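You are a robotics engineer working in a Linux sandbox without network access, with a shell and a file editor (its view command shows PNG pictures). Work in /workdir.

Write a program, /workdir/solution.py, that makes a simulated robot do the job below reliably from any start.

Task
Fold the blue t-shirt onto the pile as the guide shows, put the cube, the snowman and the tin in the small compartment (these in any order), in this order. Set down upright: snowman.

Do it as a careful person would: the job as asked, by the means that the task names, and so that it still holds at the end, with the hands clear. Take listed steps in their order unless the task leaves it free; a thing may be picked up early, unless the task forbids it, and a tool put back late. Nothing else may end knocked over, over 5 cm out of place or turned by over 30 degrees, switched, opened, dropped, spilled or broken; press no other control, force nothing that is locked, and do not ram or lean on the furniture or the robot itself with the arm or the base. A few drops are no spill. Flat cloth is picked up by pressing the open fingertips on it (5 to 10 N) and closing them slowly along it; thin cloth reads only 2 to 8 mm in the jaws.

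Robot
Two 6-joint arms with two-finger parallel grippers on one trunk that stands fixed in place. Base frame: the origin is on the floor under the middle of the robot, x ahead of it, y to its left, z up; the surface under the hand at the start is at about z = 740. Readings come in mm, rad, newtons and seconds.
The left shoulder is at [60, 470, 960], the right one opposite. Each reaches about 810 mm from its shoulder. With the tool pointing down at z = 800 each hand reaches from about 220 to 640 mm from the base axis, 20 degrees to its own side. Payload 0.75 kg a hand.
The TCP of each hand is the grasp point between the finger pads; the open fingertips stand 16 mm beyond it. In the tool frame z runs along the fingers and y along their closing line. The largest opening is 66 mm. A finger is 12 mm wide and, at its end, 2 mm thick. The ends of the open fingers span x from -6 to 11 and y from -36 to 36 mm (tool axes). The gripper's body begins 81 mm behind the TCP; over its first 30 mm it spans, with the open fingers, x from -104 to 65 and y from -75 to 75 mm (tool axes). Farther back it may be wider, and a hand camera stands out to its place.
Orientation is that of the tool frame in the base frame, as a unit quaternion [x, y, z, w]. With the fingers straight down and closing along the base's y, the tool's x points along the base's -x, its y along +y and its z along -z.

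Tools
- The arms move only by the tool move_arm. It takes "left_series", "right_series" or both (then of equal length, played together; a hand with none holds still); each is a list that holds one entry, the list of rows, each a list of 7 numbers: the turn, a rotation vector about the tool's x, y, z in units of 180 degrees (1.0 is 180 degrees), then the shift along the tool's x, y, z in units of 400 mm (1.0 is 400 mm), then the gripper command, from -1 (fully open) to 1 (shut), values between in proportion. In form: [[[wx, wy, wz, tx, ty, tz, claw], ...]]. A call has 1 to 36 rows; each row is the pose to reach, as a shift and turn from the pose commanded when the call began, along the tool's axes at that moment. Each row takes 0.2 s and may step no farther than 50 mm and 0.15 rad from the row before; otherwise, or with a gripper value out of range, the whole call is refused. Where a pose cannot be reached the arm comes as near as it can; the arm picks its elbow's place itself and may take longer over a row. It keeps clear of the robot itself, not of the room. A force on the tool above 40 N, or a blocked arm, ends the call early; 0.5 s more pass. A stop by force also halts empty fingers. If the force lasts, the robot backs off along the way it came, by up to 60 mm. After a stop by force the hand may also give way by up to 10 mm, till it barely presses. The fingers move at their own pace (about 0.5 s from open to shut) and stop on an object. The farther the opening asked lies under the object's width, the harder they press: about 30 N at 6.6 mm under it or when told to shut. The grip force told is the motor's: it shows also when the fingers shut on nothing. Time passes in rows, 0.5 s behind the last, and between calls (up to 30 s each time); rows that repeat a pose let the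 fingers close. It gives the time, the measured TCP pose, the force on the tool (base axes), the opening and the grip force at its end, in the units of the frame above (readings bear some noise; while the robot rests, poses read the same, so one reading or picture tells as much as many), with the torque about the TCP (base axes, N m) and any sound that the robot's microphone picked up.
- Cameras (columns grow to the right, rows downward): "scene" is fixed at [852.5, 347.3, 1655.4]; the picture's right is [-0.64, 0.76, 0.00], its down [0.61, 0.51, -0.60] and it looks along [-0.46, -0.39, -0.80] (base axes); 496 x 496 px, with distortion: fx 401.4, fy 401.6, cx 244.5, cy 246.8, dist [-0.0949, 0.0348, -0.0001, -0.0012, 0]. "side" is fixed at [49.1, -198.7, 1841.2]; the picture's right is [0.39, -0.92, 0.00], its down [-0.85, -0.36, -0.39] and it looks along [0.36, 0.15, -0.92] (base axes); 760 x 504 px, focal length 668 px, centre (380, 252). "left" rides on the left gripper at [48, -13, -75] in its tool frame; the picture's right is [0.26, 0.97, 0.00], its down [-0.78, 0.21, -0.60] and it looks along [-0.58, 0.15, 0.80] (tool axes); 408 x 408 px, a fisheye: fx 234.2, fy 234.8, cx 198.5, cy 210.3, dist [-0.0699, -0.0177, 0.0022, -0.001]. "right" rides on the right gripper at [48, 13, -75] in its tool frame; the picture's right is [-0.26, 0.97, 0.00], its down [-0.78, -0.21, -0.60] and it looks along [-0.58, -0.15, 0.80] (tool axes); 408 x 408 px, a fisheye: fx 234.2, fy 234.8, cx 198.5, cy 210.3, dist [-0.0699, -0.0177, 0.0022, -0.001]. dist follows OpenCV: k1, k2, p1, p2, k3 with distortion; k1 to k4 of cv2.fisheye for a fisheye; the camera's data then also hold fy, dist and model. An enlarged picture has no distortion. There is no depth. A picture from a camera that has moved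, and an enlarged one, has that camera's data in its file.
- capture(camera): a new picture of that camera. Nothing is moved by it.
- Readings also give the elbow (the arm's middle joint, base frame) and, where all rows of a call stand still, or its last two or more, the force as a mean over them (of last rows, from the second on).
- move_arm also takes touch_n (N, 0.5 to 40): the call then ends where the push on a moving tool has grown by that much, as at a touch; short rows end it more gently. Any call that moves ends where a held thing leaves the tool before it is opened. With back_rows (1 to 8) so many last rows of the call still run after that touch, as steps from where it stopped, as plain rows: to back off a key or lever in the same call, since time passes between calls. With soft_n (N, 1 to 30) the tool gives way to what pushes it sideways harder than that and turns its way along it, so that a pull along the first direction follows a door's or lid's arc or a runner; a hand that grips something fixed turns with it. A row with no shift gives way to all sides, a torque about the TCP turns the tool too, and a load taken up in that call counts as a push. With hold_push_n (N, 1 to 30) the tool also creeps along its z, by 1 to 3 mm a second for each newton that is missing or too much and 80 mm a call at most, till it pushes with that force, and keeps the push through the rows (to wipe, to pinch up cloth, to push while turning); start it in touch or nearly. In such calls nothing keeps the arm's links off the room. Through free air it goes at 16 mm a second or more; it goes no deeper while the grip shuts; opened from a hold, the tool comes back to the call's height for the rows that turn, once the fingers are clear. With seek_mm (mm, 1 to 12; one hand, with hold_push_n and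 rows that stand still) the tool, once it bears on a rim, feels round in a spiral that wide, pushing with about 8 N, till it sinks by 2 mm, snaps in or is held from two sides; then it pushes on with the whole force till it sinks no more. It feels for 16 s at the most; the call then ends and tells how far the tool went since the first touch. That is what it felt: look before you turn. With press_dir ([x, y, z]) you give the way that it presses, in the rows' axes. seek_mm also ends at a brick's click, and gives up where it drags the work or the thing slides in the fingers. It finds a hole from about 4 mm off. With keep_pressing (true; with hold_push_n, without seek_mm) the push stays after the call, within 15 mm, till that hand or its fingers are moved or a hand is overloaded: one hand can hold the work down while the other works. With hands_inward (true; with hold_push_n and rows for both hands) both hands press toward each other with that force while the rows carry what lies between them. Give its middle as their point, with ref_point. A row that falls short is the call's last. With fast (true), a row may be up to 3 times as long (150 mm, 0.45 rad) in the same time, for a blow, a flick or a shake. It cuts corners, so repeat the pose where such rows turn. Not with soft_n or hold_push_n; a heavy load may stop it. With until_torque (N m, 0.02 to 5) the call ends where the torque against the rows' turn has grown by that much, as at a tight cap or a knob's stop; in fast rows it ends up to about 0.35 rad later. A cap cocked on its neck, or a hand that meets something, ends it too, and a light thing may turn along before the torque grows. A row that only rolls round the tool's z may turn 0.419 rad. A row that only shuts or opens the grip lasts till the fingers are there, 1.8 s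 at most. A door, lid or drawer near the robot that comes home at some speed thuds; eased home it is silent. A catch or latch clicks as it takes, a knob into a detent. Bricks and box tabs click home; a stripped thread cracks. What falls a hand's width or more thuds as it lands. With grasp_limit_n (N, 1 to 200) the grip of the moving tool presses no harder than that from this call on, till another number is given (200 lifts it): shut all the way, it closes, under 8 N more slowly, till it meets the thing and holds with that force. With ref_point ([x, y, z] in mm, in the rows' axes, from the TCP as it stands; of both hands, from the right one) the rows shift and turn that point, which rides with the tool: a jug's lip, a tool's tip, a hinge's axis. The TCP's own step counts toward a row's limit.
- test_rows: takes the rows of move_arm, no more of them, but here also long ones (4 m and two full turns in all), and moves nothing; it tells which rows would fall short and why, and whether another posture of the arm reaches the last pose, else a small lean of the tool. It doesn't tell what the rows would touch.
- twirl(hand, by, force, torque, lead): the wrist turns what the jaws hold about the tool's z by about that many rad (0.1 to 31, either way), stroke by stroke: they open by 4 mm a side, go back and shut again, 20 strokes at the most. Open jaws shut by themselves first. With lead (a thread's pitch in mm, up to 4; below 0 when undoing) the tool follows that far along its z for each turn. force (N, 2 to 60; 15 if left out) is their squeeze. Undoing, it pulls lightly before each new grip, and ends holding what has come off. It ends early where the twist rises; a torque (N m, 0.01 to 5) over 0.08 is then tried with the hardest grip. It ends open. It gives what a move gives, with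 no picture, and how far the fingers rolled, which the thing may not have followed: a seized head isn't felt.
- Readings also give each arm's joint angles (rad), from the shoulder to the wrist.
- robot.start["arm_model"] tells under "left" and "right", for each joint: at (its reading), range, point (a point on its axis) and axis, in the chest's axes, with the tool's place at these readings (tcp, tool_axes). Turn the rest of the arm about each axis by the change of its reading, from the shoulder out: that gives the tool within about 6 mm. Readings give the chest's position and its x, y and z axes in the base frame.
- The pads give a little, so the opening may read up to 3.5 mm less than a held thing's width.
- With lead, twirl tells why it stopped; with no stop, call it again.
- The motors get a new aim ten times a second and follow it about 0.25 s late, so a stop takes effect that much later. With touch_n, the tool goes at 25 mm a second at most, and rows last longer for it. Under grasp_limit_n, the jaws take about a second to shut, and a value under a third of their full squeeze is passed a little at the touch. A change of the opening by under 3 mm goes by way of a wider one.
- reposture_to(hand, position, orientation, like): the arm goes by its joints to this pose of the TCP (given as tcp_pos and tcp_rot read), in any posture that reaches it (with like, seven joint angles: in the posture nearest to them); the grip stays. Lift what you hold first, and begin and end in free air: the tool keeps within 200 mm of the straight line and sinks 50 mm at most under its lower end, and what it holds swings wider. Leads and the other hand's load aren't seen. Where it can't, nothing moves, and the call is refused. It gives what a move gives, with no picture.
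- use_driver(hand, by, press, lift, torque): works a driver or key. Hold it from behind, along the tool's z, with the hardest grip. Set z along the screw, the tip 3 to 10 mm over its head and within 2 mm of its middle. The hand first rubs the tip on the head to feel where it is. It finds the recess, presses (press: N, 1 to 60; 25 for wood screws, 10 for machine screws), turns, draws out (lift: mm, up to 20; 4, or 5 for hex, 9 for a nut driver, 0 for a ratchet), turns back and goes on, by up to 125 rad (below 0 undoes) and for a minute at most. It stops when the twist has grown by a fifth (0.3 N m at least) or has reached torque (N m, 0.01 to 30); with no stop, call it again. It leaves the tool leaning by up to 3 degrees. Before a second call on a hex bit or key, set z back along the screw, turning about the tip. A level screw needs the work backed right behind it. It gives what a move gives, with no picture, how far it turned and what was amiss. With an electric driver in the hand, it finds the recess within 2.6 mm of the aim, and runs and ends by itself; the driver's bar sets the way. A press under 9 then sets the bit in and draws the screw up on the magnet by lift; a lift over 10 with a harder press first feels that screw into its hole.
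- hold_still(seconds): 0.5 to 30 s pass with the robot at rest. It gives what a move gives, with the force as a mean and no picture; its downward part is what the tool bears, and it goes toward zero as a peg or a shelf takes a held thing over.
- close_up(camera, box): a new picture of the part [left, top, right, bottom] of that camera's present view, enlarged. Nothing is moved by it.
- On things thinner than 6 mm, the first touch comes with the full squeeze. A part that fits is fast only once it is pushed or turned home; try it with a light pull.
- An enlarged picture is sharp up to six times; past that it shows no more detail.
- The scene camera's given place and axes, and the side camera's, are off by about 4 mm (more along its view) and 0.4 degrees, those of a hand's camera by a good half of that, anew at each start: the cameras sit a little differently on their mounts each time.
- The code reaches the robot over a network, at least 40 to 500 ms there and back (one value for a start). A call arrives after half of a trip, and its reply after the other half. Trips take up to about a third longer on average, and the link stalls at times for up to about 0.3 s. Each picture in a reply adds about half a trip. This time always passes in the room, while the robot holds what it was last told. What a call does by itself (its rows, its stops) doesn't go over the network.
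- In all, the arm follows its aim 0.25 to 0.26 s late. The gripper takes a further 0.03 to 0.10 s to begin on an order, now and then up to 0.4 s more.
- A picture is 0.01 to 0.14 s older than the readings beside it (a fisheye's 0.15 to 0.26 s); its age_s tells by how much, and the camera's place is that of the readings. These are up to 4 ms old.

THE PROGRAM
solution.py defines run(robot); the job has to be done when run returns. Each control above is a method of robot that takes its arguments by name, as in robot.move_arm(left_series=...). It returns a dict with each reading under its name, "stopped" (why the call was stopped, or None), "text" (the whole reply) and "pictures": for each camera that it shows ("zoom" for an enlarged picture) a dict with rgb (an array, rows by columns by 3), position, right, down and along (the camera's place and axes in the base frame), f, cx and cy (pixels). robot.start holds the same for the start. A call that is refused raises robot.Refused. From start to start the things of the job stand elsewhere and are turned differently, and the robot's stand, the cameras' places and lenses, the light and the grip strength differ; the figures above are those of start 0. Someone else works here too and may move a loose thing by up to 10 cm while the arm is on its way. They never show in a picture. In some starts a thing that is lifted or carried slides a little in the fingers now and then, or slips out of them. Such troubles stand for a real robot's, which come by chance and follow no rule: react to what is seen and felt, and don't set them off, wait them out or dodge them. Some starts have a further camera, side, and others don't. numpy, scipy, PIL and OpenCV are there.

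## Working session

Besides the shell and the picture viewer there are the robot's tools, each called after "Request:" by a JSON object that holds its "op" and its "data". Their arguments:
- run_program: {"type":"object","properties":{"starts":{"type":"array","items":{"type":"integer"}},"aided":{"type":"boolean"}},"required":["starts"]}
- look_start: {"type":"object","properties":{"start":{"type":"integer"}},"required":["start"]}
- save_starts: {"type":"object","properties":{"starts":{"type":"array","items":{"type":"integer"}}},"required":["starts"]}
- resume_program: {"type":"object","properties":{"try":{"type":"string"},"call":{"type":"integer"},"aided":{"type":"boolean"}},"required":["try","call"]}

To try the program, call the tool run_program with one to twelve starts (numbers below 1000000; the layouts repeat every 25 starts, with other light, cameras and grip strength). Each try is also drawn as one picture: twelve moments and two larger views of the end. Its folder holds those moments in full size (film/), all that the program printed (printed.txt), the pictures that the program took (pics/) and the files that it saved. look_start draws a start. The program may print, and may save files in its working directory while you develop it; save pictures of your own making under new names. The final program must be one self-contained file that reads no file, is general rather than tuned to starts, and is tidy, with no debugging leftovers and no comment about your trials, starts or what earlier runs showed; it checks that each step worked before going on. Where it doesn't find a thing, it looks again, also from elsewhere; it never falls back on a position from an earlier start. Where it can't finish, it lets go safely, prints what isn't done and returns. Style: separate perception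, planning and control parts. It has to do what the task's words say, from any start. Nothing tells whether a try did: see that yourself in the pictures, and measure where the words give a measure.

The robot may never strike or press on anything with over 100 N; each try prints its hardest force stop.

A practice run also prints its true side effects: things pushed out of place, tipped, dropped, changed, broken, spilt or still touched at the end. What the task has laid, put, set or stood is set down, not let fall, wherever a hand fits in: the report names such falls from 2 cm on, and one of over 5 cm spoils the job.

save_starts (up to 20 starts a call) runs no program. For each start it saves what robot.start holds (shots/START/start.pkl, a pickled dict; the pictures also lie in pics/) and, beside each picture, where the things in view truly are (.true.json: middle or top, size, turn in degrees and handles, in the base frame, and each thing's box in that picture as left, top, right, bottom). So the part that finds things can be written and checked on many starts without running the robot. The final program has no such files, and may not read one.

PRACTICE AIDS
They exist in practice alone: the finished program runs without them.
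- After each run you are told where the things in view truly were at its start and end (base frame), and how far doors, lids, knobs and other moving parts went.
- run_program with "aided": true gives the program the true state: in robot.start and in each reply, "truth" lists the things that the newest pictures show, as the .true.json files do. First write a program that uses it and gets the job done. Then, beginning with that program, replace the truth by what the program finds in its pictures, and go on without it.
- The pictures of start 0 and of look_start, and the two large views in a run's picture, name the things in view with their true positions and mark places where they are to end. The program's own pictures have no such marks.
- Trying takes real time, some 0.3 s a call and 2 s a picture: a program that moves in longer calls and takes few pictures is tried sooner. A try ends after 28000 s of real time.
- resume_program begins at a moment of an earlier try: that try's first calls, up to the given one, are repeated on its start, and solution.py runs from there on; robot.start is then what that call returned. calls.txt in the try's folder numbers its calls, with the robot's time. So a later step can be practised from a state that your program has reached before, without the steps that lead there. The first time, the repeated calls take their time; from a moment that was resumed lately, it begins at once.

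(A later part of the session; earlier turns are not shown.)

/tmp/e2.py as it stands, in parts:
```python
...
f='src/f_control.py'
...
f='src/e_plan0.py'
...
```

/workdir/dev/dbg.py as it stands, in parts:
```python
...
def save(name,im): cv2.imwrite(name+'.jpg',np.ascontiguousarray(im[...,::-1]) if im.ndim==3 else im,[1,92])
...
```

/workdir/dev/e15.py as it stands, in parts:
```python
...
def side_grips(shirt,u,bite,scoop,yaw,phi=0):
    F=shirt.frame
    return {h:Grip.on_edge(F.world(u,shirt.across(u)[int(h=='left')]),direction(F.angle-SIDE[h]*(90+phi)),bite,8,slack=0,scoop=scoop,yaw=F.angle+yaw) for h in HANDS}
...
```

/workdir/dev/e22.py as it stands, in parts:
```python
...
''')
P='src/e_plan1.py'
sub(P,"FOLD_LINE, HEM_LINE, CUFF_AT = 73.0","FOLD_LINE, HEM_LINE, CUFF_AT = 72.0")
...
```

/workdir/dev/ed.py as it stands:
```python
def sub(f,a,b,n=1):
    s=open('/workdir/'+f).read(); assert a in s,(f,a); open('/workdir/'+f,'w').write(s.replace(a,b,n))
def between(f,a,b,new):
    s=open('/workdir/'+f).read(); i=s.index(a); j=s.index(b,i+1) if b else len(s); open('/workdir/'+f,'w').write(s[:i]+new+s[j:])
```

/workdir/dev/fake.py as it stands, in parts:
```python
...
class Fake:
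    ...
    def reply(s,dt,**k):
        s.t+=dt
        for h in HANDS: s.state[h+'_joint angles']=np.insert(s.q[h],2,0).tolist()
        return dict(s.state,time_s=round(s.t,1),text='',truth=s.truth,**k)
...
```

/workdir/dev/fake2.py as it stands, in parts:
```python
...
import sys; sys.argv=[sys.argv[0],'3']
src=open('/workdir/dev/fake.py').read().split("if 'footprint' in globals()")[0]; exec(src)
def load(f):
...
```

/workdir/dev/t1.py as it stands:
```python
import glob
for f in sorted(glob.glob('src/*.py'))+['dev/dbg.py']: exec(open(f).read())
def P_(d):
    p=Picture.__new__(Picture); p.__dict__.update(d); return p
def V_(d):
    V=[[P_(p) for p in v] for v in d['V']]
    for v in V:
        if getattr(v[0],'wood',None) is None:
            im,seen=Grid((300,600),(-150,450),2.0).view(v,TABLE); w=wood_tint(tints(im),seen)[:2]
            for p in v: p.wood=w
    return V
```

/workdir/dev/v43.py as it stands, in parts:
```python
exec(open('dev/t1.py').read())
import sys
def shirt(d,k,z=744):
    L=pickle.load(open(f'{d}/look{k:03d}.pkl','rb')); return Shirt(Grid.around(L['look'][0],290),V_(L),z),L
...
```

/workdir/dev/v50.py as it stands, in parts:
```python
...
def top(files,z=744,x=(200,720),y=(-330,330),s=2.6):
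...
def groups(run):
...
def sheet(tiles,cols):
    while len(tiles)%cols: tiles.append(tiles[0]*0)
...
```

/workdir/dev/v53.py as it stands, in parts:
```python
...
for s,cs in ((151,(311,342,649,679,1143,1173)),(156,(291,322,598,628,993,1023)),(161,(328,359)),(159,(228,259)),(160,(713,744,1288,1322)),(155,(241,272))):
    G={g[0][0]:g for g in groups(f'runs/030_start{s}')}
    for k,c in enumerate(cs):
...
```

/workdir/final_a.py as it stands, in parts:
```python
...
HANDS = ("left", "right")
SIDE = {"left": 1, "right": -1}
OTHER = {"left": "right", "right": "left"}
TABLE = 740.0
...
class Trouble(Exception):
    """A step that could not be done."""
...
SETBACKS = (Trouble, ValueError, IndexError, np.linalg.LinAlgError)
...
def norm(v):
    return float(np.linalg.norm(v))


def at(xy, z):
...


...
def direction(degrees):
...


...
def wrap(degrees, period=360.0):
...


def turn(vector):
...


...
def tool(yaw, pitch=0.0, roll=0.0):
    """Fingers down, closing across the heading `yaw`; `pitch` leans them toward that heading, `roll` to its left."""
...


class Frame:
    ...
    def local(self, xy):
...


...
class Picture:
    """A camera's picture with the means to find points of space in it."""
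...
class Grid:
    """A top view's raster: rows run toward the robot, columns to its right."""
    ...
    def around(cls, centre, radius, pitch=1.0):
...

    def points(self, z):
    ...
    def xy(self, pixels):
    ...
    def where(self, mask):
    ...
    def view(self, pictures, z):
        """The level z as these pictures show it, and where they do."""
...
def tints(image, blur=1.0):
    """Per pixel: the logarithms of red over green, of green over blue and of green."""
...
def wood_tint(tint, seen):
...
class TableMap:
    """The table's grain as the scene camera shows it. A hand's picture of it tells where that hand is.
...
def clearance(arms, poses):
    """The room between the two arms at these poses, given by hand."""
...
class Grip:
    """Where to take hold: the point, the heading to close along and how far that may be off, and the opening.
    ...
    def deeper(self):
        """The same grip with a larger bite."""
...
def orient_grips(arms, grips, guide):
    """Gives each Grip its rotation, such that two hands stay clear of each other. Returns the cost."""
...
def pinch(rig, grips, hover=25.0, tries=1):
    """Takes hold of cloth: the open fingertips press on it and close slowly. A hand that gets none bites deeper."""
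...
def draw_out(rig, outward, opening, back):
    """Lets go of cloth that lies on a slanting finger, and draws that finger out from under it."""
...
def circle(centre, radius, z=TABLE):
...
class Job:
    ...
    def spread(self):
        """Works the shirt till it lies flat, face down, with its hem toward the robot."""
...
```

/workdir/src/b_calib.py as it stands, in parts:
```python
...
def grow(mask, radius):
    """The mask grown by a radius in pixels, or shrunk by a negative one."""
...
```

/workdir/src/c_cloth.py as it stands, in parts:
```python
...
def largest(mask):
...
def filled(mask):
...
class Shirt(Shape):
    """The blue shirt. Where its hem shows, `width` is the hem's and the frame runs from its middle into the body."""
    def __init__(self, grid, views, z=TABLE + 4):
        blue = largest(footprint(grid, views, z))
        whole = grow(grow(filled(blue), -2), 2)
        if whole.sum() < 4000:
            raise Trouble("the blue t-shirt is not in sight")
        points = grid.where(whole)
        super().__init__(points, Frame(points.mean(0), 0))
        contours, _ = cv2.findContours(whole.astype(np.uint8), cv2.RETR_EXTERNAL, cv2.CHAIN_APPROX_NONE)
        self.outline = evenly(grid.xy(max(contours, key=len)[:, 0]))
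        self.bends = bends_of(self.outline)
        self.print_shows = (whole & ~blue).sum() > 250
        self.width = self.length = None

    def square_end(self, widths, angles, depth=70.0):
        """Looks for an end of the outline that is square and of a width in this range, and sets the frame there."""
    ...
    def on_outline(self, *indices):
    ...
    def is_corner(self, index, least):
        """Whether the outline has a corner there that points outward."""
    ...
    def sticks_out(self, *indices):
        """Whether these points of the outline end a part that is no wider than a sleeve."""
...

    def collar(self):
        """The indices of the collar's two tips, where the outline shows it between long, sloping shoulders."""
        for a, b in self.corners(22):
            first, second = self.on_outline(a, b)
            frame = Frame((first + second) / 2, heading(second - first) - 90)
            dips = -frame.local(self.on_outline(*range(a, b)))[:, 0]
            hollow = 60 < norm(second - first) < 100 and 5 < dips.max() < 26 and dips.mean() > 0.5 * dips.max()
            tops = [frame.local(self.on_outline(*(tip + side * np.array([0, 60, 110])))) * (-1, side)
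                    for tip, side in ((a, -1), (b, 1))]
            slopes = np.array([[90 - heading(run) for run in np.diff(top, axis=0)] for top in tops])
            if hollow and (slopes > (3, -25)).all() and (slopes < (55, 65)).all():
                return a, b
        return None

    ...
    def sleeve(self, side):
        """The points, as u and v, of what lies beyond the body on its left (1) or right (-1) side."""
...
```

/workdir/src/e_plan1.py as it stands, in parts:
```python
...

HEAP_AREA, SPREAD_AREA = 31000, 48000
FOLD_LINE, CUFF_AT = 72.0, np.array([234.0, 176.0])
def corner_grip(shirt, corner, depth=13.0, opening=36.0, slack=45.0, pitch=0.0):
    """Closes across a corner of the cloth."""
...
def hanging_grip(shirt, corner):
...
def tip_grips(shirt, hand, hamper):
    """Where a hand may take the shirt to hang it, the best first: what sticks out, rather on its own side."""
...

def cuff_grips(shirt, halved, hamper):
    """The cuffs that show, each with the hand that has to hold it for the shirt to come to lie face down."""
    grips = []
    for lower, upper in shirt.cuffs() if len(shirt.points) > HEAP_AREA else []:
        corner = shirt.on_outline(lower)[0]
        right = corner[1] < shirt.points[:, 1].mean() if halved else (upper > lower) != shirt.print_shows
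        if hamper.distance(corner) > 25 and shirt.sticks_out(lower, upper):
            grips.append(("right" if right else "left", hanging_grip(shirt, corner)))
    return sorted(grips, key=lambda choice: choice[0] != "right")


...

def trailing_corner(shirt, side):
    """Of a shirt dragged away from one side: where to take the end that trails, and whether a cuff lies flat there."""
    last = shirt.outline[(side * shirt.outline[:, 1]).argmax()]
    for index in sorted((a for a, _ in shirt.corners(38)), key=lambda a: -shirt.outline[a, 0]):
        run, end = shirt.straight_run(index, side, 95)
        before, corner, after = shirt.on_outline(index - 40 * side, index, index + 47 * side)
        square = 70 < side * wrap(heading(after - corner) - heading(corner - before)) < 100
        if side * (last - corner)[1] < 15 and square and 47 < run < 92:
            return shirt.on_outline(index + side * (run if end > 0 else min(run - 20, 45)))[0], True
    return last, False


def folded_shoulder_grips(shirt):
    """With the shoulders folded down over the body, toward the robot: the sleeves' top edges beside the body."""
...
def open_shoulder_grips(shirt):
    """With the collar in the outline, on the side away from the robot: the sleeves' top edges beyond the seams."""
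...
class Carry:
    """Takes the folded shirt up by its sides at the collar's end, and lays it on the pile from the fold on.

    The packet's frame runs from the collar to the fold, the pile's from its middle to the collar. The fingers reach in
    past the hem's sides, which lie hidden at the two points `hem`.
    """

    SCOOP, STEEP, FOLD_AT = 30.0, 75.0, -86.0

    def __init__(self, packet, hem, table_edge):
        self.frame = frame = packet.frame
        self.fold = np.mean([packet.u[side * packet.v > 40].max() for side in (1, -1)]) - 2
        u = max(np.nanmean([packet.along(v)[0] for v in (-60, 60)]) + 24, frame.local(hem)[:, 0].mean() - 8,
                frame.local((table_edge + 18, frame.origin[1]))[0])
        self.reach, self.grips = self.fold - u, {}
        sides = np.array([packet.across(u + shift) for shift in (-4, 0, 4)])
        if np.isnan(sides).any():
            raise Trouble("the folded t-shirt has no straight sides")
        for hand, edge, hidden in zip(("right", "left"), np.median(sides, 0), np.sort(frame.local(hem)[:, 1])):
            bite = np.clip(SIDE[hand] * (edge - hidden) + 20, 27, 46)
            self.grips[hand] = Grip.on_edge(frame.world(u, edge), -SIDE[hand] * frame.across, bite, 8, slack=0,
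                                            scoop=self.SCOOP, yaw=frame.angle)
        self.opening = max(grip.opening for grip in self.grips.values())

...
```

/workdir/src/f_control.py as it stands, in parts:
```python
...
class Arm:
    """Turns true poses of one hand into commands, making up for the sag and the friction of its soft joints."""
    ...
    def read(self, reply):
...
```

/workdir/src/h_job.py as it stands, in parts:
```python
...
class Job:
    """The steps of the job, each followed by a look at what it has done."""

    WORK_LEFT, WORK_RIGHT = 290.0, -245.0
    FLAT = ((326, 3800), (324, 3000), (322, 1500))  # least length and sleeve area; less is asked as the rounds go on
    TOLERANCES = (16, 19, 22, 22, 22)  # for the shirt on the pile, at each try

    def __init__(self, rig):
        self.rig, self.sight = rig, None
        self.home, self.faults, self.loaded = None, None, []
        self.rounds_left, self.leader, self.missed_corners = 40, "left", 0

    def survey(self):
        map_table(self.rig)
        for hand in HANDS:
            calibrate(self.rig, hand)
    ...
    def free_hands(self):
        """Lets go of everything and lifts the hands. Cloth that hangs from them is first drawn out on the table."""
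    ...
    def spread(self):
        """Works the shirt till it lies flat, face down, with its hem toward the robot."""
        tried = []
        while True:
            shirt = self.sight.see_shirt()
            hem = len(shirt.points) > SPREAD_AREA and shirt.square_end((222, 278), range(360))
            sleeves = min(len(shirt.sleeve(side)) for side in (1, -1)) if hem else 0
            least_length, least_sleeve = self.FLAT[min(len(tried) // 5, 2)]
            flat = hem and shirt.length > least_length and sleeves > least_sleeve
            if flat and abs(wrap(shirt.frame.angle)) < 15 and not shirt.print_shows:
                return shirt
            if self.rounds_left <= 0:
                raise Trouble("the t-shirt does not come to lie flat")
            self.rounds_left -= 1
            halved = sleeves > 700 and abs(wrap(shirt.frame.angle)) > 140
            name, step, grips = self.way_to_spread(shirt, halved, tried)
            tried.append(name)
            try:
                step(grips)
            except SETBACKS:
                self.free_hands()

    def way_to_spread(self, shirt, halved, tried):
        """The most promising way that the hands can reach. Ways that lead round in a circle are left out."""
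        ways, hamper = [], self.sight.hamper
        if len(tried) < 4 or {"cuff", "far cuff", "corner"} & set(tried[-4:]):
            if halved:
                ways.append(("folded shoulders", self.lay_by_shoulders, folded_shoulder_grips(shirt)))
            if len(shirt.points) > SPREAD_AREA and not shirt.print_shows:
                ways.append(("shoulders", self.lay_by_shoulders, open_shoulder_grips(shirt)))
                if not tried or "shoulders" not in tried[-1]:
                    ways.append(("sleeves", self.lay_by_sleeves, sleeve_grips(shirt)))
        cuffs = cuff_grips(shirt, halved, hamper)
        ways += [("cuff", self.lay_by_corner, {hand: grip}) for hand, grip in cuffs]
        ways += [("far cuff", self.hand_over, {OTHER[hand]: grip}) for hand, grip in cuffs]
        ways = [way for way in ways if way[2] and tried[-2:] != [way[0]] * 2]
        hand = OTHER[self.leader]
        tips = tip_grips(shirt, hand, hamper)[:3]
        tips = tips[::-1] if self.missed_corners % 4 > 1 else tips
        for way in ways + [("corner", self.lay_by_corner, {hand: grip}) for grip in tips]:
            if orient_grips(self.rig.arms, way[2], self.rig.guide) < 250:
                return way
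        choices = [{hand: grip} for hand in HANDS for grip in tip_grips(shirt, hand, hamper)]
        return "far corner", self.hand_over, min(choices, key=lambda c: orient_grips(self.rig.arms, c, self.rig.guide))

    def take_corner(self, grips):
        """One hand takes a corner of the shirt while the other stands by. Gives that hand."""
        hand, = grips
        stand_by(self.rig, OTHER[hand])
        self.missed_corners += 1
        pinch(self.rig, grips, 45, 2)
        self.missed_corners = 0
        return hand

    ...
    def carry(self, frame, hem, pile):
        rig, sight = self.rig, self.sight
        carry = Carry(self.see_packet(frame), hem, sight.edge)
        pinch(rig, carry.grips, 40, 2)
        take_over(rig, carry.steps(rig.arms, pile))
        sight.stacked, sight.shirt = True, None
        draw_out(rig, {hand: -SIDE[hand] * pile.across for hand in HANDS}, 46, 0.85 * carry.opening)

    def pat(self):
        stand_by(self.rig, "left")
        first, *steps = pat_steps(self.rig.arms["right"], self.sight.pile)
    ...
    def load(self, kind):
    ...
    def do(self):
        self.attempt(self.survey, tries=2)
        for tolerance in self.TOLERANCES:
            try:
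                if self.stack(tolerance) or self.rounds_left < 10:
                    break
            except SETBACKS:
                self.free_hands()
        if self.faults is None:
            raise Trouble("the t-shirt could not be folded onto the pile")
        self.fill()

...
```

View /tmp/pk.png

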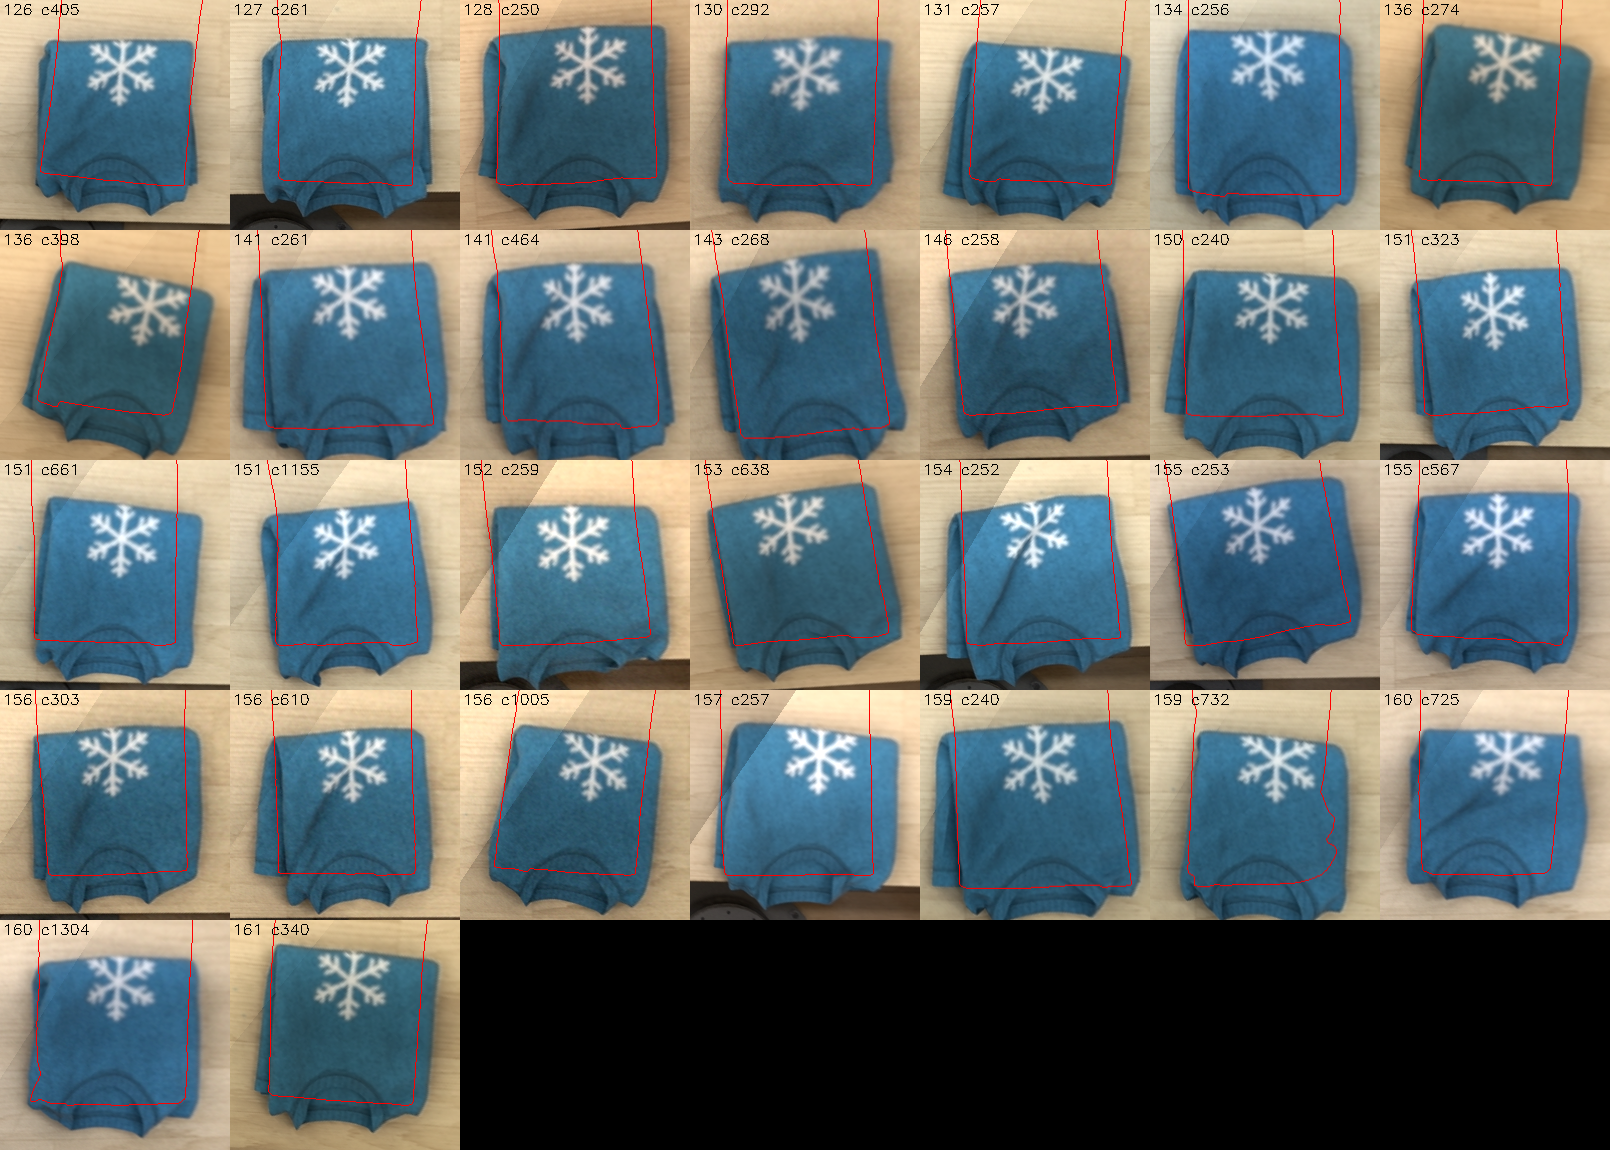

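```bash
cd /workdir && cp -r src src_030
cat dev/ed.py dev/z_smooth.py; cat dev/dbg.py | cut -c1-220; grep -n "class Picture" -A22 src/a_geometry.py src/b_calib.py | cut -d- -f3- | head -40; sed -n 1,32p src/a_geometry.py; grep -n "class Rig" -A50 src/f_control.py; grep -n "class Arm" -A14 src/f_control.py; grep -n "CLOTH_GAP" src/*.py | head -4
```

```text
def sub(f,a,b,n=1):
    s=open('/workdir/'+f).read(); assert a in s,(f,a); open('/workdir/'+f,'w').write(s.replace(a,b,n))
def between(f,a,b,new):
    s=open('/workdir/'+f).read(); i=s.index(a); j=s.index(b,i+1) if b else len(s); open('/workdir/'+f,'w').write(s[:i]+new+s[j:])
def low_view(rig,hand,name,c,z):
    arm=rig.arms[hand]; toward=bearing(arm.chain,c); stand_by(rig,'left' if hand=='right' else 'right')
    eye=at(np.array(c[:2])-210*direction(toward),z+150); rot=eased(arm.chain,eye,tool(toward,30)); p=eye-rot@(48,0,-91); rot=eased(arm.chain,p,rot)
    if arm.chain.strain(p,rot[:,2])>0: return
    rig.travel(**{hand:Step(p,rot,OPEN)}); rig.wait(); ring=np.array([at(c[:2]+115*direction(a),z) for a in range(0,360,20)])
    save(name,bright(hand_views(rig,hand,ring)[0].rgb))
def pile_truth(rig):
    T=rig.robot.things; t=T['blue baby t-shirt']; teal=T['folded teal baby t-shirt']; F=Frame(teal['centre'],teal['yaw']+90)
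    return f"top {t['top_z']} corners {r0(F.local(np.array(t['corners'])))} neck {r0(F.local(t['neck']))}"
def judged(r,B,P,tol):
    if S.get('jk')==S['k']: return note('pile strict',tol,r)
    S['jk']=S['k']
    rig=S['job'].rig; k=S['piles']=S.get('piles',-1)+1; flat_view(f'pile{k}',795,None,P.origin,130)
    note(f'pile{k} look',S['k'],'over',r0(B.overhangs(P)),'angle',r0(wrap(B.frame.angle-P.angle)),'fill',round(len(B.points)/B.length/B.width,2),r,pile_truth(rig))
hook(Folded,'faults',judged)
def before_pat(job):
    job.sight.see_hamper(); flat_view(f"laid{S.get('piles',-1)+1}",795,None,job.sight.pile.origin,130); B=job.sight.stacked_shirt()
    note('pilelaid look',S['k'],B and r0(B.overhangs(job.sight.pile)),pile_truth(job.rig))
hook(Job,'pat',before=before_pat)
hook(Job,'take_back',before=lambda job: log(job.rig,'take_back'))
hook(Carry,'__init__',lambda r,c,p,hem,e: note('carry hem',r0(p.frame.local(hem)[:,1]),'ends',[r0(p.frame.local(g.end)[1]) for g in c.grips.values()],'reach',r0([c.reach,c.fold-p.u.min()]),'open',[r0(g.opening) for g in c.grips.values()]))
hook(Job,'check_compartment',lambda r,job,hand: (flat_view('final',770,[job.sight.hamper_pictures],job.sight.hamper.origin,210),note('loaded',[k.name for k in job.loaded],pile_truth(job.rig))))
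def body(job):
    S['job']=job; n=job.rig.number; S['cap']=3300; S['most_tops']=60; S['most']=20
    for part in (job.do,job.tidy_up):
        try: part()
        except SETBACKS: note(traceback.format_exc())
    note('undone',job.left_undone())
def run(robot): main(robot,body)
# ---- development helpers
import pickle, time, sys, os, traceback
T0=time.time()
class Spy:
    def __init__(s,robot):
        s.r=robot; s.start=robot.start; s.Refused=robot.Refused; s.truth=robot.start.get('truth'); s.n=0; s.t=robot.start.get('time_s',0); s.last=robot.start; s.things={}
        for t in s.truth or []: s.things[t['name']]=t
    def __getattr__(s,name):
        f=getattr(s.r,name)
        def call(**k):
            s.n+=1; r=f(**k); s.t=r.get('time_s',s.t)
            if 'time_s' in r: s.last=r
            for t in r.get('truth') or []: s.things[t['name']]=t
            return r
        return call
def lean_of(rotation): return float(np.degrees(np.arccos(np.clip(-rotation[2, 2], -1, 1))))
def r1(v): return np.round(np.asarray(v,float),1).tolist()
def r0(v): return np.round(np.asarray(v,float)).astype(int).tolist()
def log(rig,tag,*hands):
    s=f"[{rig.robot.n} t={rig.robot.t} real={time.time()-T0:.0f}] {tag}"
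    for h in hands:
        a=rig.arms[h]; p,R=a.pose(); s+=f" | {h[0]} aim={r0(a.position)} d={r1(p-a.position)} rot={r1(np.degrees(turn_vector(R@a.rotation.T)))} F={r0(rig.robot.last.get(h+'_wrist_force',[0]))} gap={a.gap} q={r0(np.degree
    note(s)
def keep(name,obj): pickle.dump(obj,open(name+'.pkl','wb'))
def save(name,im): cv2.imwrite(name+'.jpg',np.ascontiguousarray(im[...,::-1]) if im.ndim==3 else im,[1,92])
def note(*a):
    with open('log.txt','a') as f: print(*a,file=f)
def truth_shirt(rig):
    t=rig.robot.things.get('blue baby t-shirt')
    return '' if not t else f"hem={r0(t['own_corners'][:2])} sl={r0(t['own_corners'][2:])} neck={r0(t['neck'])} open={t.get('lies_open')} top={t.get('top_z')}"
def scene_shot(rig,name,c,rad):
    for cam in ('scene','side'):
        if cam not in rig.fixed: continue
        P=rig.fixed[cam]; c=np.array(c,float); u=P.project(c); k=P.focal[0]*rad/norm(c-P.position); H,W=P.rgb.shape[:2]
        try:
            r=rig.robot.close_up(camera=cam,box=[int(v) for v in (max(0,u[0]-k),max(0,u[1]-k),min(W,u[0]+k),min(H,u[1]+k))])
            im=r['pictures']['zoom']['rgb']; o=(im.shape[1]-im.shape[0])//2; save(f'{name}_{cam}',bright(im[:,o:o+im.shape[0]]))
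        except Exception as e: note('no shot',e)
def bright(im): return np.clip(im*(215/np.percentile(im,97)),0,255).astype(np.uint8)
def begin(robot):
    import re
    number=int(re.search(r'start(\d+)',os.getcwd()).group(1)); f=f'/workdir/cache/start{number}.pkl'; spy=Spy(robot)
    resumed='arm_model' not in robot.start or robot.start.get('time_s',0)>0
    if resumed: spy.start=pickle.load(open(f,'rb'))
    else: pickle.dump(dict(robot.start),open(f,'wb'))
    fixed={c:Picture(p) for c,p in spy.start['pictures'].items() if c in('scene','side')}
    rig=Rig(spy); rig.fixed=fixed; rig.number=number; rig.resumed=resumed
    if resumed:
        rig.wait()
        for a in rig.arms.values(): a.opening=a.gap
    return rig
def T(rig):
    t=rig.robot.things['blue baby t-shirt']; c=np.array(t['own_corners'])[:,:2]
    return dict(h1=c[0],h2=c[1],s1=c[2],s2=c[3],neck=np.array(t['neck'][:2]))
src/a_geometry.py:182:class Picture:
    """A camera's picture with the means to find points of space in it."""

    def __init__(self, data, wood=None):
        self.rgb, self.wood = np.ascontiguousarray(data["rgb"]), wood
        self.position = np.array(data["position"], float)
        u, _, v = np.linalg.svd(np.array([data["right"], data["down"], data["along"]], float).T)
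        self.axes = u @ v
        self.focal = np.array([data["f"], data.get("fy", data["f"])])
        self.centre = np.array([data["cx"], data["cy"]])
        self.model = data.get("model")
        self.dist = data.get("dist")

    def project(self, points):
        local = (np.asarray(points, np.float32) - self.position.astype(np.float32)) @ self.axes.astype(np.float32)
        x, y, z = local[..., 0], local[..., 1], local[..., 2]
        if self.model == "fisheye":
            radius = np.hypot(x, y) + 1e-6
            angle = np.arctan2(radius, z)
            k, a2 = [float(v) for v in self.dist], np.minimum(angle, 1.3) ** 2
            scale = angle * (1 + a2 * (k[0] + a2 * (k[1] + a2 * (k[2] + a2 * k[3])))) / radius
            x, y = x * scale, y * scale
        else:
"""Folds the blue t-shirt onto the pile, then puts the cube, the snowman and the tin in the small compartment.

Lengths are in mm and positions in the base frame. A hand's pose is that of the point between its fingertips.
"""
import contextlib
import copy
import re

import cv2
import numpy as np
from scipy.optimize import least_squares
from scipy.spatial.transform import Rotation

HANDS = ("left", "right")
SIDE = {"left": 1, "right": -1}
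OTHER = {"left": "right", "right": "left"}
TABLE = 740.0
TIP = 16.0
OPEN = 66.0
CLOTH_GAP, FIRM_CLOTH_GAP = 0.25, 0.7
PINCH_PRESS = 7.0
UP = np.array([0.0, 0.0, 1.0])


class Trouble(Exception):
    """A step that could not be done."""


# An outline too odd to be measured shows as an empty or undefined array.
SETBACKS = (Trouble, ValueError, IndexError, np.linalg.LinAlgError)


58:class Rig:
59-    """Both arms and the cameras."""
60-
61-    ROW_SHIFT, ROW_TURN, CALL_ROWS, SMALL_SHORTFALL = 49.0, 0.147, 36, 15.0
62-
63-    def __init__(self, robot):
64-        self.robot = robot
65-        self.arms = {hand: Arm(hand, robot.start) for hand in HANDS}
66-        self.scene = Picture(robot.start["pictures"]["scene"])
67-        self.hand_cameras = {hand: Picture(robot.start["pictures"][hand]) for hand in HANDS}
68-        self.table, self.wood, self.guide = TableMap(self.scene), {}, None
69-
70-    def call(self, control, **arguments):
71-        """Uses one of the robot's controls, and keeps the arms' readings."""
72-        try:
73-            reply = getattr(self.robot, control)(**arguments)
74-        except self.robot.Refused as refusal:
75-            for arm in self.arms.values():
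76-                arm.restart()
77-                arm.synced = False
78-            raise Trouble(f"{control} was refused: {refusal}") from refusal
79-        if control not in ("capture", "close_up"):
80-            for arm in self.arms.values():
81-                arm.read(reply)
82-        return reply
83-
84-    def wait(self, seconds=0.5):
85-        self.call("hold_still", seconds=seconds)
86-
87-    def swing(self, hand, position, rotation):
88-        """Goes by the joints to a pose in free air. After it the arm's command is known exactly."""
89-        arm = self.arms[hand]
90-        q = arm.calibration.readings(np.array(position, float), rotation, posture_guess(arm.chain, position, rotation))
91-        tip, rot = arm.chain.forward(q - arm.sag(q))[:2]
92-        self.call("reposture_to", hand=hand, position=(tip - TIP * rot[:, 2]).tolist(),
93-                  orientation=Rotation.from_matrix(rot).as_quat().tolist(), like=np.insert(q, 2, 0.0).tolist())
94-        arm.restart()
95-        arm.command, arm.synced = (tip, rot), True
96-
97-    def move(self, ease=True, **steps):
98-        """Plays one Step or a list of them for each hand named; the hands pass their n-th steps together."""
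99-        steps = {hand: way if isinstance(way, list) else [way] for hand, way in steps.items()}
100-        count = max(map(len, steps.values()))
101-        rows = []
102-        for k in range(count):
103-            now = {hand: way[k] if k < len(way) else Step(press=way[-1].press) for hand, way in steps.items()}
104-            rows += self.interpolate(now, ease and k == count - 1)
105-        while rows:
106-            rows = self.within_limits(rows)
107-            rows = rows[self.play(rows[:self.CALL_ROWS]):]
108-
9:class Arm:
10-    """Turns true poses of one hand into commands, making up for the sag and the friction of its soft joints."""
11-
12-    FRICTION = np.radians([0.17, 0.74, 0.58, 0.08, 0.15, 0.46])
13-    COMPLIANCE = np.array([2.5, 2.0, 4.5, 40.0, 25.0, 40.0]) * 1e-3
14-    DROOP = np.radians([0.0, 0.2, -0.4, 0.0, 0.0, 0.0])
15-    REVERSAL = np.radians(0.15)
16-
17-    def __init__(self, name, start):
18-        self.name = name
19-        self.chain = Chain(start["arm_model"][name], np.array(start["chest position"]))
20-        self.read(start)
21-        self.calibration = Calibration(self.chain, self.q, Picture(start["pictures"][name]))
22-        self.opening, self.least_gap, self.synced = self.gap, None, False
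23-        self.restart()
src/a_geometry.py:20:CLOTH_GAP, FIRM_CLOTH_GAP = 0.25, 0.7
src/f_hands.py:22:        arm.trim, arm.least_gap = np.zeros(6), CLOTH_GAP if FIRM_CLOTH_GAP < arm.gap < 12 else None
src/f_hands.py:130:    arm.least_gap = CLOTH_GAP
src/h_job.py:40:        holding = [hand for hand, arm in arms.items() if arm.least_gap == CLOTH_GAP and arm.position[2] > TABLE + 30]
```

```bash
cd /workdir && cat > /tmp/e1.py <<'E'
import sys; sys.path.insert(0,'/workdir/dev')
from ed import *
sub('src/c_cloth.py','''        self.print_shows = (whole & ~blue).sum() > 250
''','''        self.print_area = (whole & ~blue).sum()
        self.print_shows = self.print_area > 250
''')
sub('src/c_cloth.py','''    def collar(self):
''','''    def corner_beyond(self, index, sense, least, most):
        """The sharpest corner that lies between two distances along the outline from an index, or None."""
        corners = [corner for corner in index + sense * np.arange(least, most) if self.is_corner(corner, 45)]
        sharpest = max(corners, key=lambda corner: self.bends[corner % len(self.bends)], default=None)
        return None if sharpest is None else self.on_outline(sharpest)[0]

    def collar(self):
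''')
between('src/e_plan1.py','def cuff_grips(','def trailing_corner(','''def side_grips(shirt, keep_sides, hamper):
    """The cuffs that show, and the hem's corners below them. Each comes with the hand that has to hold it.

    Which hand that is follows from how the cuff lies and from which face is up, unless the sides are to be kept.
    """
    cuffs, hems = [], []
    for lower, upper in shirt.cuffs() if len(shirt.points) > HEAP_AREA else []:
        corner = shirt.on_outline(lower)[0]
        right = corner[1] < shirt.points[:, 1].mean() if keep_sides else (upper > lower) != shirt.print_shows
        hem = shirt.corner_beyond(lower, np.sign(lower - upper), 150, 300) if shirt.print_shows else None
        for grips, point in ((cuffs, corner), (hems, hem)):
            if point is not None and hamper.distance(point) > 25 and shirt.sticks_out(lower, upper):
                grips.append(("right" if right else "left", hanging_grip(shirt, point)))
    return [sorted(grips, key=lambda choice: choice[0] != "right") for grips in (cuffs, hems)]


def far_hem_grips(shirt):
    """With the hem on the side away from the robot: its corners, each with the hand on that side."""
    corners = [shirt.points[np.where(shirt.u < 70, side * shirt.v - shirt.u, -np.inf).argmax()] for side in (1, -1)]
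    return [(hand, hanging_grip(shirt, corner)) for hand, corner in zip(("right", "left"), corners)]


def sleeve_grips(shirt):
    """A cuff that shows, and the corner that the outline reaches from there after both shoulders' length."""
    for lower, upper in shirt.cuffs():
        pair = shirt.on_outline(lower)[0], shirt.corner_beyond(upper, np.sign(upper - lower), 370, 490)
        if pair[1] is not None and norm(pair[0] - pair[1]) > 260:
            return dict(zip(HANDS, [corner_grip(shirt, corner) for corner in sorted(pair, key=lambda xy: -xy[1])]))
    return None


''')
sub('src/e_plan1.py','HEAP_AREA, SPREAD_AREA = 31000, 48000','HEAP_AREA, SPREAD_AREA, MOST_OF_PRINT = 31000, 48000, 900')
between('src/h_job.py','            if self.rounds_left <= 0:','    def take_corner(','''            if self.time_left < 0:
                raise Trouble("the t-shirt does not come to lie flat")
            halved = sleeves > 700 and abs(wrap(shirt.frame.angle)) > 140
            name, step, grips = self.way_to_spread(shirt, halved, flat, tried)
            tried.append(name)
            try:
                step(grips)
            except SETBACKS:
                self.free_hands()

    def way_to_spread(self, shirt, halved, flat, tried):
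        """The most promising way that the hands can reach. Ways that lead round in a circle are left out."""
        ways = self.known_ways(shirt, halved, flat, tried)
        ways = [way for way in ways if way[2] and tried[-2:] != [way[0]] * 2]
        hand, hamper = OTHER[self.leader], self.sight.hamper
        name, tips = "corner", tip_grips(shirt, hand, hamper)
        if tried[-2:] == [name] * 2:
            name, tips = "apex", sorted(tips, key=lambda grip: -grip.point[0])
        tips = tips[2::-1] if self.missed_corners % 4 > 1 else tips[:3]
        for way in ways + [(name, self.lay_by_corner, {hand: grip}) for grip in tips]:
            if orient_grips(self.rig.arms, way[2], self.rig.guide) < 250:
                return way
        choices = [{hand: grip} for hand in HANDS for grip in tip_grips(shirt, hand, hamper)]
        return "far corner", self.hand_over, min(choices, key=lambda c: orient_grips(self.rig.arms, c, self.rig.guide))

    def known_ways(self, shirt, halved, flat, tried):
        """The ways that start from a part of the shirt that shows, each as a name, a step and its grips.

        A shirt is halved when it lies with its hem away from the robot and its shoulders folded over or under.
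        """
        ways, last = [], tried[-1] if tried else ""
        if halved and (shirt.print_area > MOST_OF_PRINT or tried[-4:] == ["folded shoulders", "cuff"] * 2):
            ways += [("hem", self.lay_by_corner, {hand: grip}) for hand, grip in far_hem_grips(shirt)]
        if len(tried) < 4 or set(tried[-4:]) - {"folded shoulders", "shoulders", "sleeves"}:
            if halved:
                ways.append(("folded shoulders", self.lay_by_shoulders, folded_shoulder_grips(shirt)))
            if len(shirt.points) > SPREAD_AREA and not shirt.print_shows:
                ways.append(("shoulders", self.lay_by_shoulders, open_shoulder_grips(shirt)))
                if "shoulders" not in last:
                    ways.append(("sleeves", self.lay_by_sleeves, sleeve_grips(shirt)))
        cuffs, hems = side_grips(shirt, halved or last == "folded shoulders" and not flat, self.sight.hamper)
        for name, grips in (("cuff", cuffs), ("hem", hems)):
            ways += [(name, self.lay_by_corner, {hand: grip}) for hand, grip in grips]
        for name, grips in (("far hem", hems), ("far cuff", cuffs)):
            ways += [(name, self.hand_over, {OTHER[hand]: grip}) for hand, grip in grips]
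        return ways

''')
sub('src/h_job.py','''        self.rounds_left, self.leader, self.missed_corners = 40, "left", 0
''','''        self.leader, self.missed_corners = "left", 0

    @property
    def time_left(self):
        return self.PATIENCE - self.rig.clock
''')
sub('src/h_job.py','''  # for the shirt on the pile, at each try
''','''  # for the shirt on the pile, at each try
    PATIENCE, NEW_TRY = 3300.0, 600.0  # seconds after which spreading is given up, and seconds needed to fold anew
''')
sub('src/h_job.py','or self.rounds_left < 10:','or self.time_left < self.NEW_TRY:')
sub('src/f_control.py','self.table, self.wood, self.guide = TableMap(self.scene), {}, None','self.table, self.wood, self.guide, self.clock = TableMap(self.scene), {}, None, 0.0')
sub('src/f_control.py','''        if control not in ("capture", "close_up"):
''','''        if control not in ("capture", "close_up"):
            self.clock = reply["time_s"]
''')
sub('src/h_job.py','''        pinch(rig, carry.grips, 40, 2)
''','''        pinch(rig, carry.grips, 40, 2)
        thin = {hand: grip.deeper() for hand, grip in carry.grips.items() if rig.arms[hand].gap < Carry.BOTH_HALVES}
        if thin:
            draw_out(rig, {hand: -grip.inward for hand, grip in thin.items()}, 30, 18)
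            pinch(rig, thin, 40, 2)
            carry.grips.update(thin)
''')
sub('src/e_plan1.py','''    past the hem's sides, which lie hidden at the two points `hem`.
''','''    past the hem's sides, which lay at the two points `hem` and may have slid to the left as the collar came over.
''')
sub('src/e_plan1.py','SCOOP, STEEP, FOLD_AT = 30.0, 75.0, -86.0','SCOOP, STEEP, FOLD_AT, BOTH_HALVES, PAST_HEM = 30.0, 75.0, -86.0, 4.8, 23.0')
between('src/e_plan1.py','        for hand, edge, hidden in zip(("right", "left"), np.median(sides, 0)','            self.grips[hand] = Grip.on_edge','''        edges = np.median(sides, 0)
        right, left = np.maximum((edges - np.sort(frame.local(hem)[:, 1])) * (-1, 1), 0)
        for hand, edge, hidden in zip(("right", "left"), edges, (right + 0.4 * left, left)):
            bite = np.clip(hidden + self.PAST_HEM, 27, 48)
''')
E
python /tmp/e1.py && ./build.sh >/dev/null; cp final_a.py solution.py; cat > dev/v55.py <<'E'
exec(open('dev/t1.py').read())
import sys,json,types; sys.path.insert(0,'dev')
from v50 import groups,sheet,top
from PIL import Image
start=pickle.load(open('shots/1/start.pkl','rb'))
arms={h:Arm(h,start) for h in HANDS}
if len(sys.argv)==1:
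    for d in (80,70,60,50):
        poses={h:(np.array([310,SIDE[h]*d/2,742.]),turn(-np.radians(30)*at(direction(90-SIDE[h]*90),0))@tool(0)) for h in HANDS}
        print(d,clearance(arms,poses))
    sys.exit()
class NoGuide:
    def room(s,*a): return 100.
class NoHamper:
    def distance(s,p): return 100.
job=Job(types.SimpleNamespace(arms=arms,guide=NoGuide())); job.sight=types.SimpleNamespace(hamper=NoHamper())
tiles=[]
for spec in sys.argv[1:]:
    s,ks=spec.split(':'); G=[g for g in groups(f'runs/030_start{s}') if len(g)==4 and np.ptp([json.load(open(f[:-3]+'json'))['position'][1] for _,_,f in g])>100]
    for k in ks.split(','):
        tried=['folded shoulders'] if k[-1]=='f' else []; g=G[int(k.strip('f'))]
        v=[Picture(dict(json.load(open(f[:-3]+'json')),rgb=np.array(Image.open(f).convert('RGB')))) for _,_,f in g[:2]]
        im,seen=Grid((300,600),(-150,450),2.0).view(v,TABLE); w=wood_tint(tints(im),seen)[:2]
        for p in v: p.wood=w
        grid=Grid.around(np.array([455.,0]),290); sh=Shirt(grid,[v])
        hem=len(sh.points)>SPREAD_AREA and sh.square_end((222,278),range(360)); sl=min(len(sh.sleeve(i)) for i in (1,-1)) if hem else 0
        flat=hem and sh.length>322 and sl>1500; halved=sl>700 and abs(wrap(sh.frame.angle))>140
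        name,step,grips=job.way_to_spread(sh,halved,flat,tried)
        t=top([f for _,_,f in g[:2]],s=3.2); t=np.clip(t*(190/max(np.percentile(t,80),1)),0,255).astype('u1')
        for h,gr in grips.items(): cv2.circle(t,(int((330-gr.point[1])/3.2),int((720-gr.point[0])/3.2)),5,(255,0,0) if h=='right' else (0,255,0),2)
        cv2.putText(t,f'{s}:{k} p{sh.print_area} {"H" if halved else ""}{"F" if flat else ""}',(2,12),0,0.45,(255,0,0),1); cv2.putText(t,name,(2,156),0,0.5,(0,0,0),1); tiles.append(t)
Image.fromarray(sheet(tiles,8)).save('/tmp/seq.png')
E
python dev/v55.py; (python dev/v55.py 161:2,3f,4,14,17,18f,19,20f,22,23f,26,27,29,30f,33,35,36f,38,39f,47,48,49f,51,52f 160:10,11f,14f,16,20f,22,33,35,37,38f,48,50,51f 153:4,7f,9,10,13 159:9,12,17 151:12,13 155:11) 2>&1 | tail -5
```

```text
80 43.93335800641836
70 33.93335800641836
60 23.93335800641836
50 13.93335800641836
```

View /tmp/seq.png

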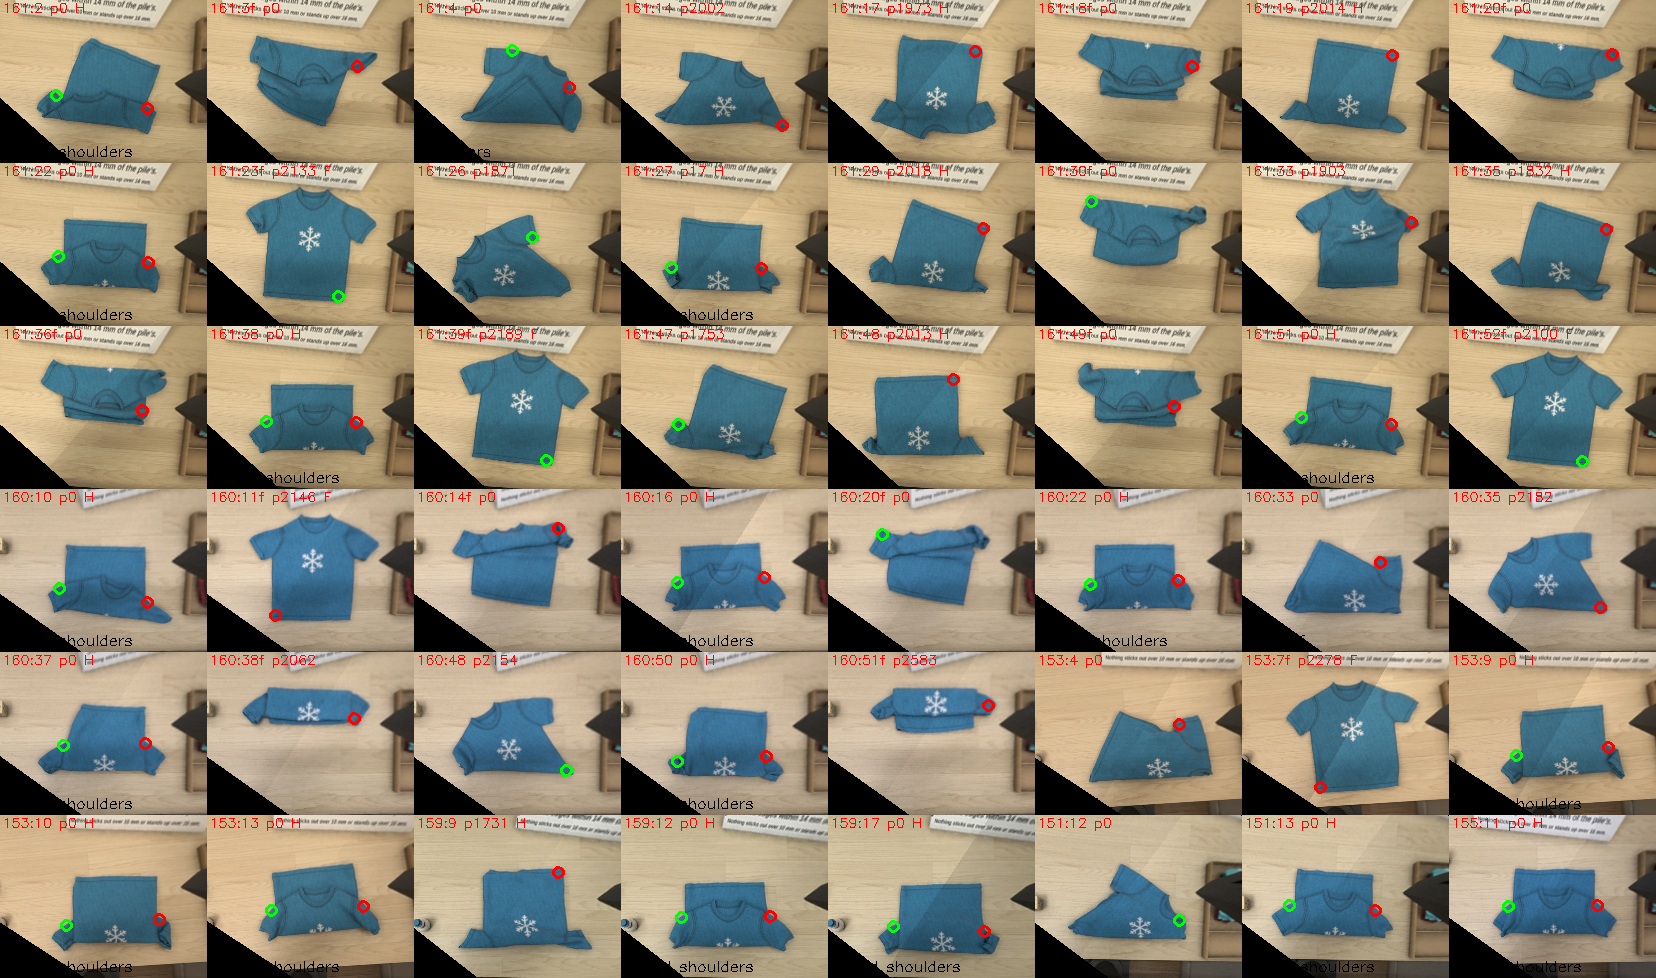

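```bash
cd /workdir && cat > /tmp/e2.py <<'E'
import sys; sys.path.insert(0,'/workdir/dev')
from ed import *
sub('src/c_cloth.py','''        whole = grow(grow(filled(blue), -2), 2)
''','''        sealed = filled(grow(grow(blue, 8), -8))  # a print that runs over a fold is open to the outside
        printed = largest(grow(grow(sealed, -9) & ~blue, 6)) & sealed & ~blue
        self.print_area = printed.sum()
        self.print_shows = self.print_area > 400
        whole = grow(grow(filled(blue | sealed & grow(printed, 9) if self.print_shows else blue), -2), 2)
''')
sub('src/c_cloth.py','''        self.print_area = (whole & ~blue).sum()
        self.print_shows = self.print_area > 250
''','')
sub('dev/v55.py',"cv2.putText(t,name,(2,156),0,0.5,(0,0,0),1)","cv2.putText(t,name,(2,156),0,0.5,(255,255,0),1)")
E
python /tmp/e2.py; (python dev/v55.py 161:2,3f,4,14,17,18f,19,20f,22,23f,26,27,29,12,33,35,13,38,39f,47,41,49f,51,6f 160:10,11f,14f,16,20f,22,33,35,37,38f,48,50,51f 153:4,7f,9,10,13 159:9,12,17 151:12,13 155:11) 2>&1 | tail -5
cat > dev/v56.py <<'E'
exec(open('dev/t1.py').read())
out=[]
for f in sorted(glob.glob('runs/026_*/look*.pkl')):
    d=pickle.load(open(f,'rb'))
    if d['look'][1]!=290: continue
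    try: s=Shirt(Grid.around(d['look'][0],290),V_(d))
    except Trouble: continue
    out.append((int(s.print_area),f[14:17]+f[-7:-4]))
print(len(out),[o for o in sorted(out) if o[0]>60])
E
timeout 200 python dev/v56.py
```

```text
127 [(68, '136036'), (81, '134027'), (126, '134028'), (130, '126043'), (147, '126046'), (149, '146030'), (185, '141032'), (203, '130033'), (210, '143031'), (223, '141041'), (229, '141029'), (232, '130030'), (259, '128030'), (263, '134031'), (265, '146033'), (272, '128033'), (296, '143034'), (319, '141052'), (349, '141055'), (354, '127031'), (363, '127034'), (382, '131030'), (573, '141043'), (626, '136038'), (1146, '131033'), (1267, '145043'), (4041, '145046')]
```

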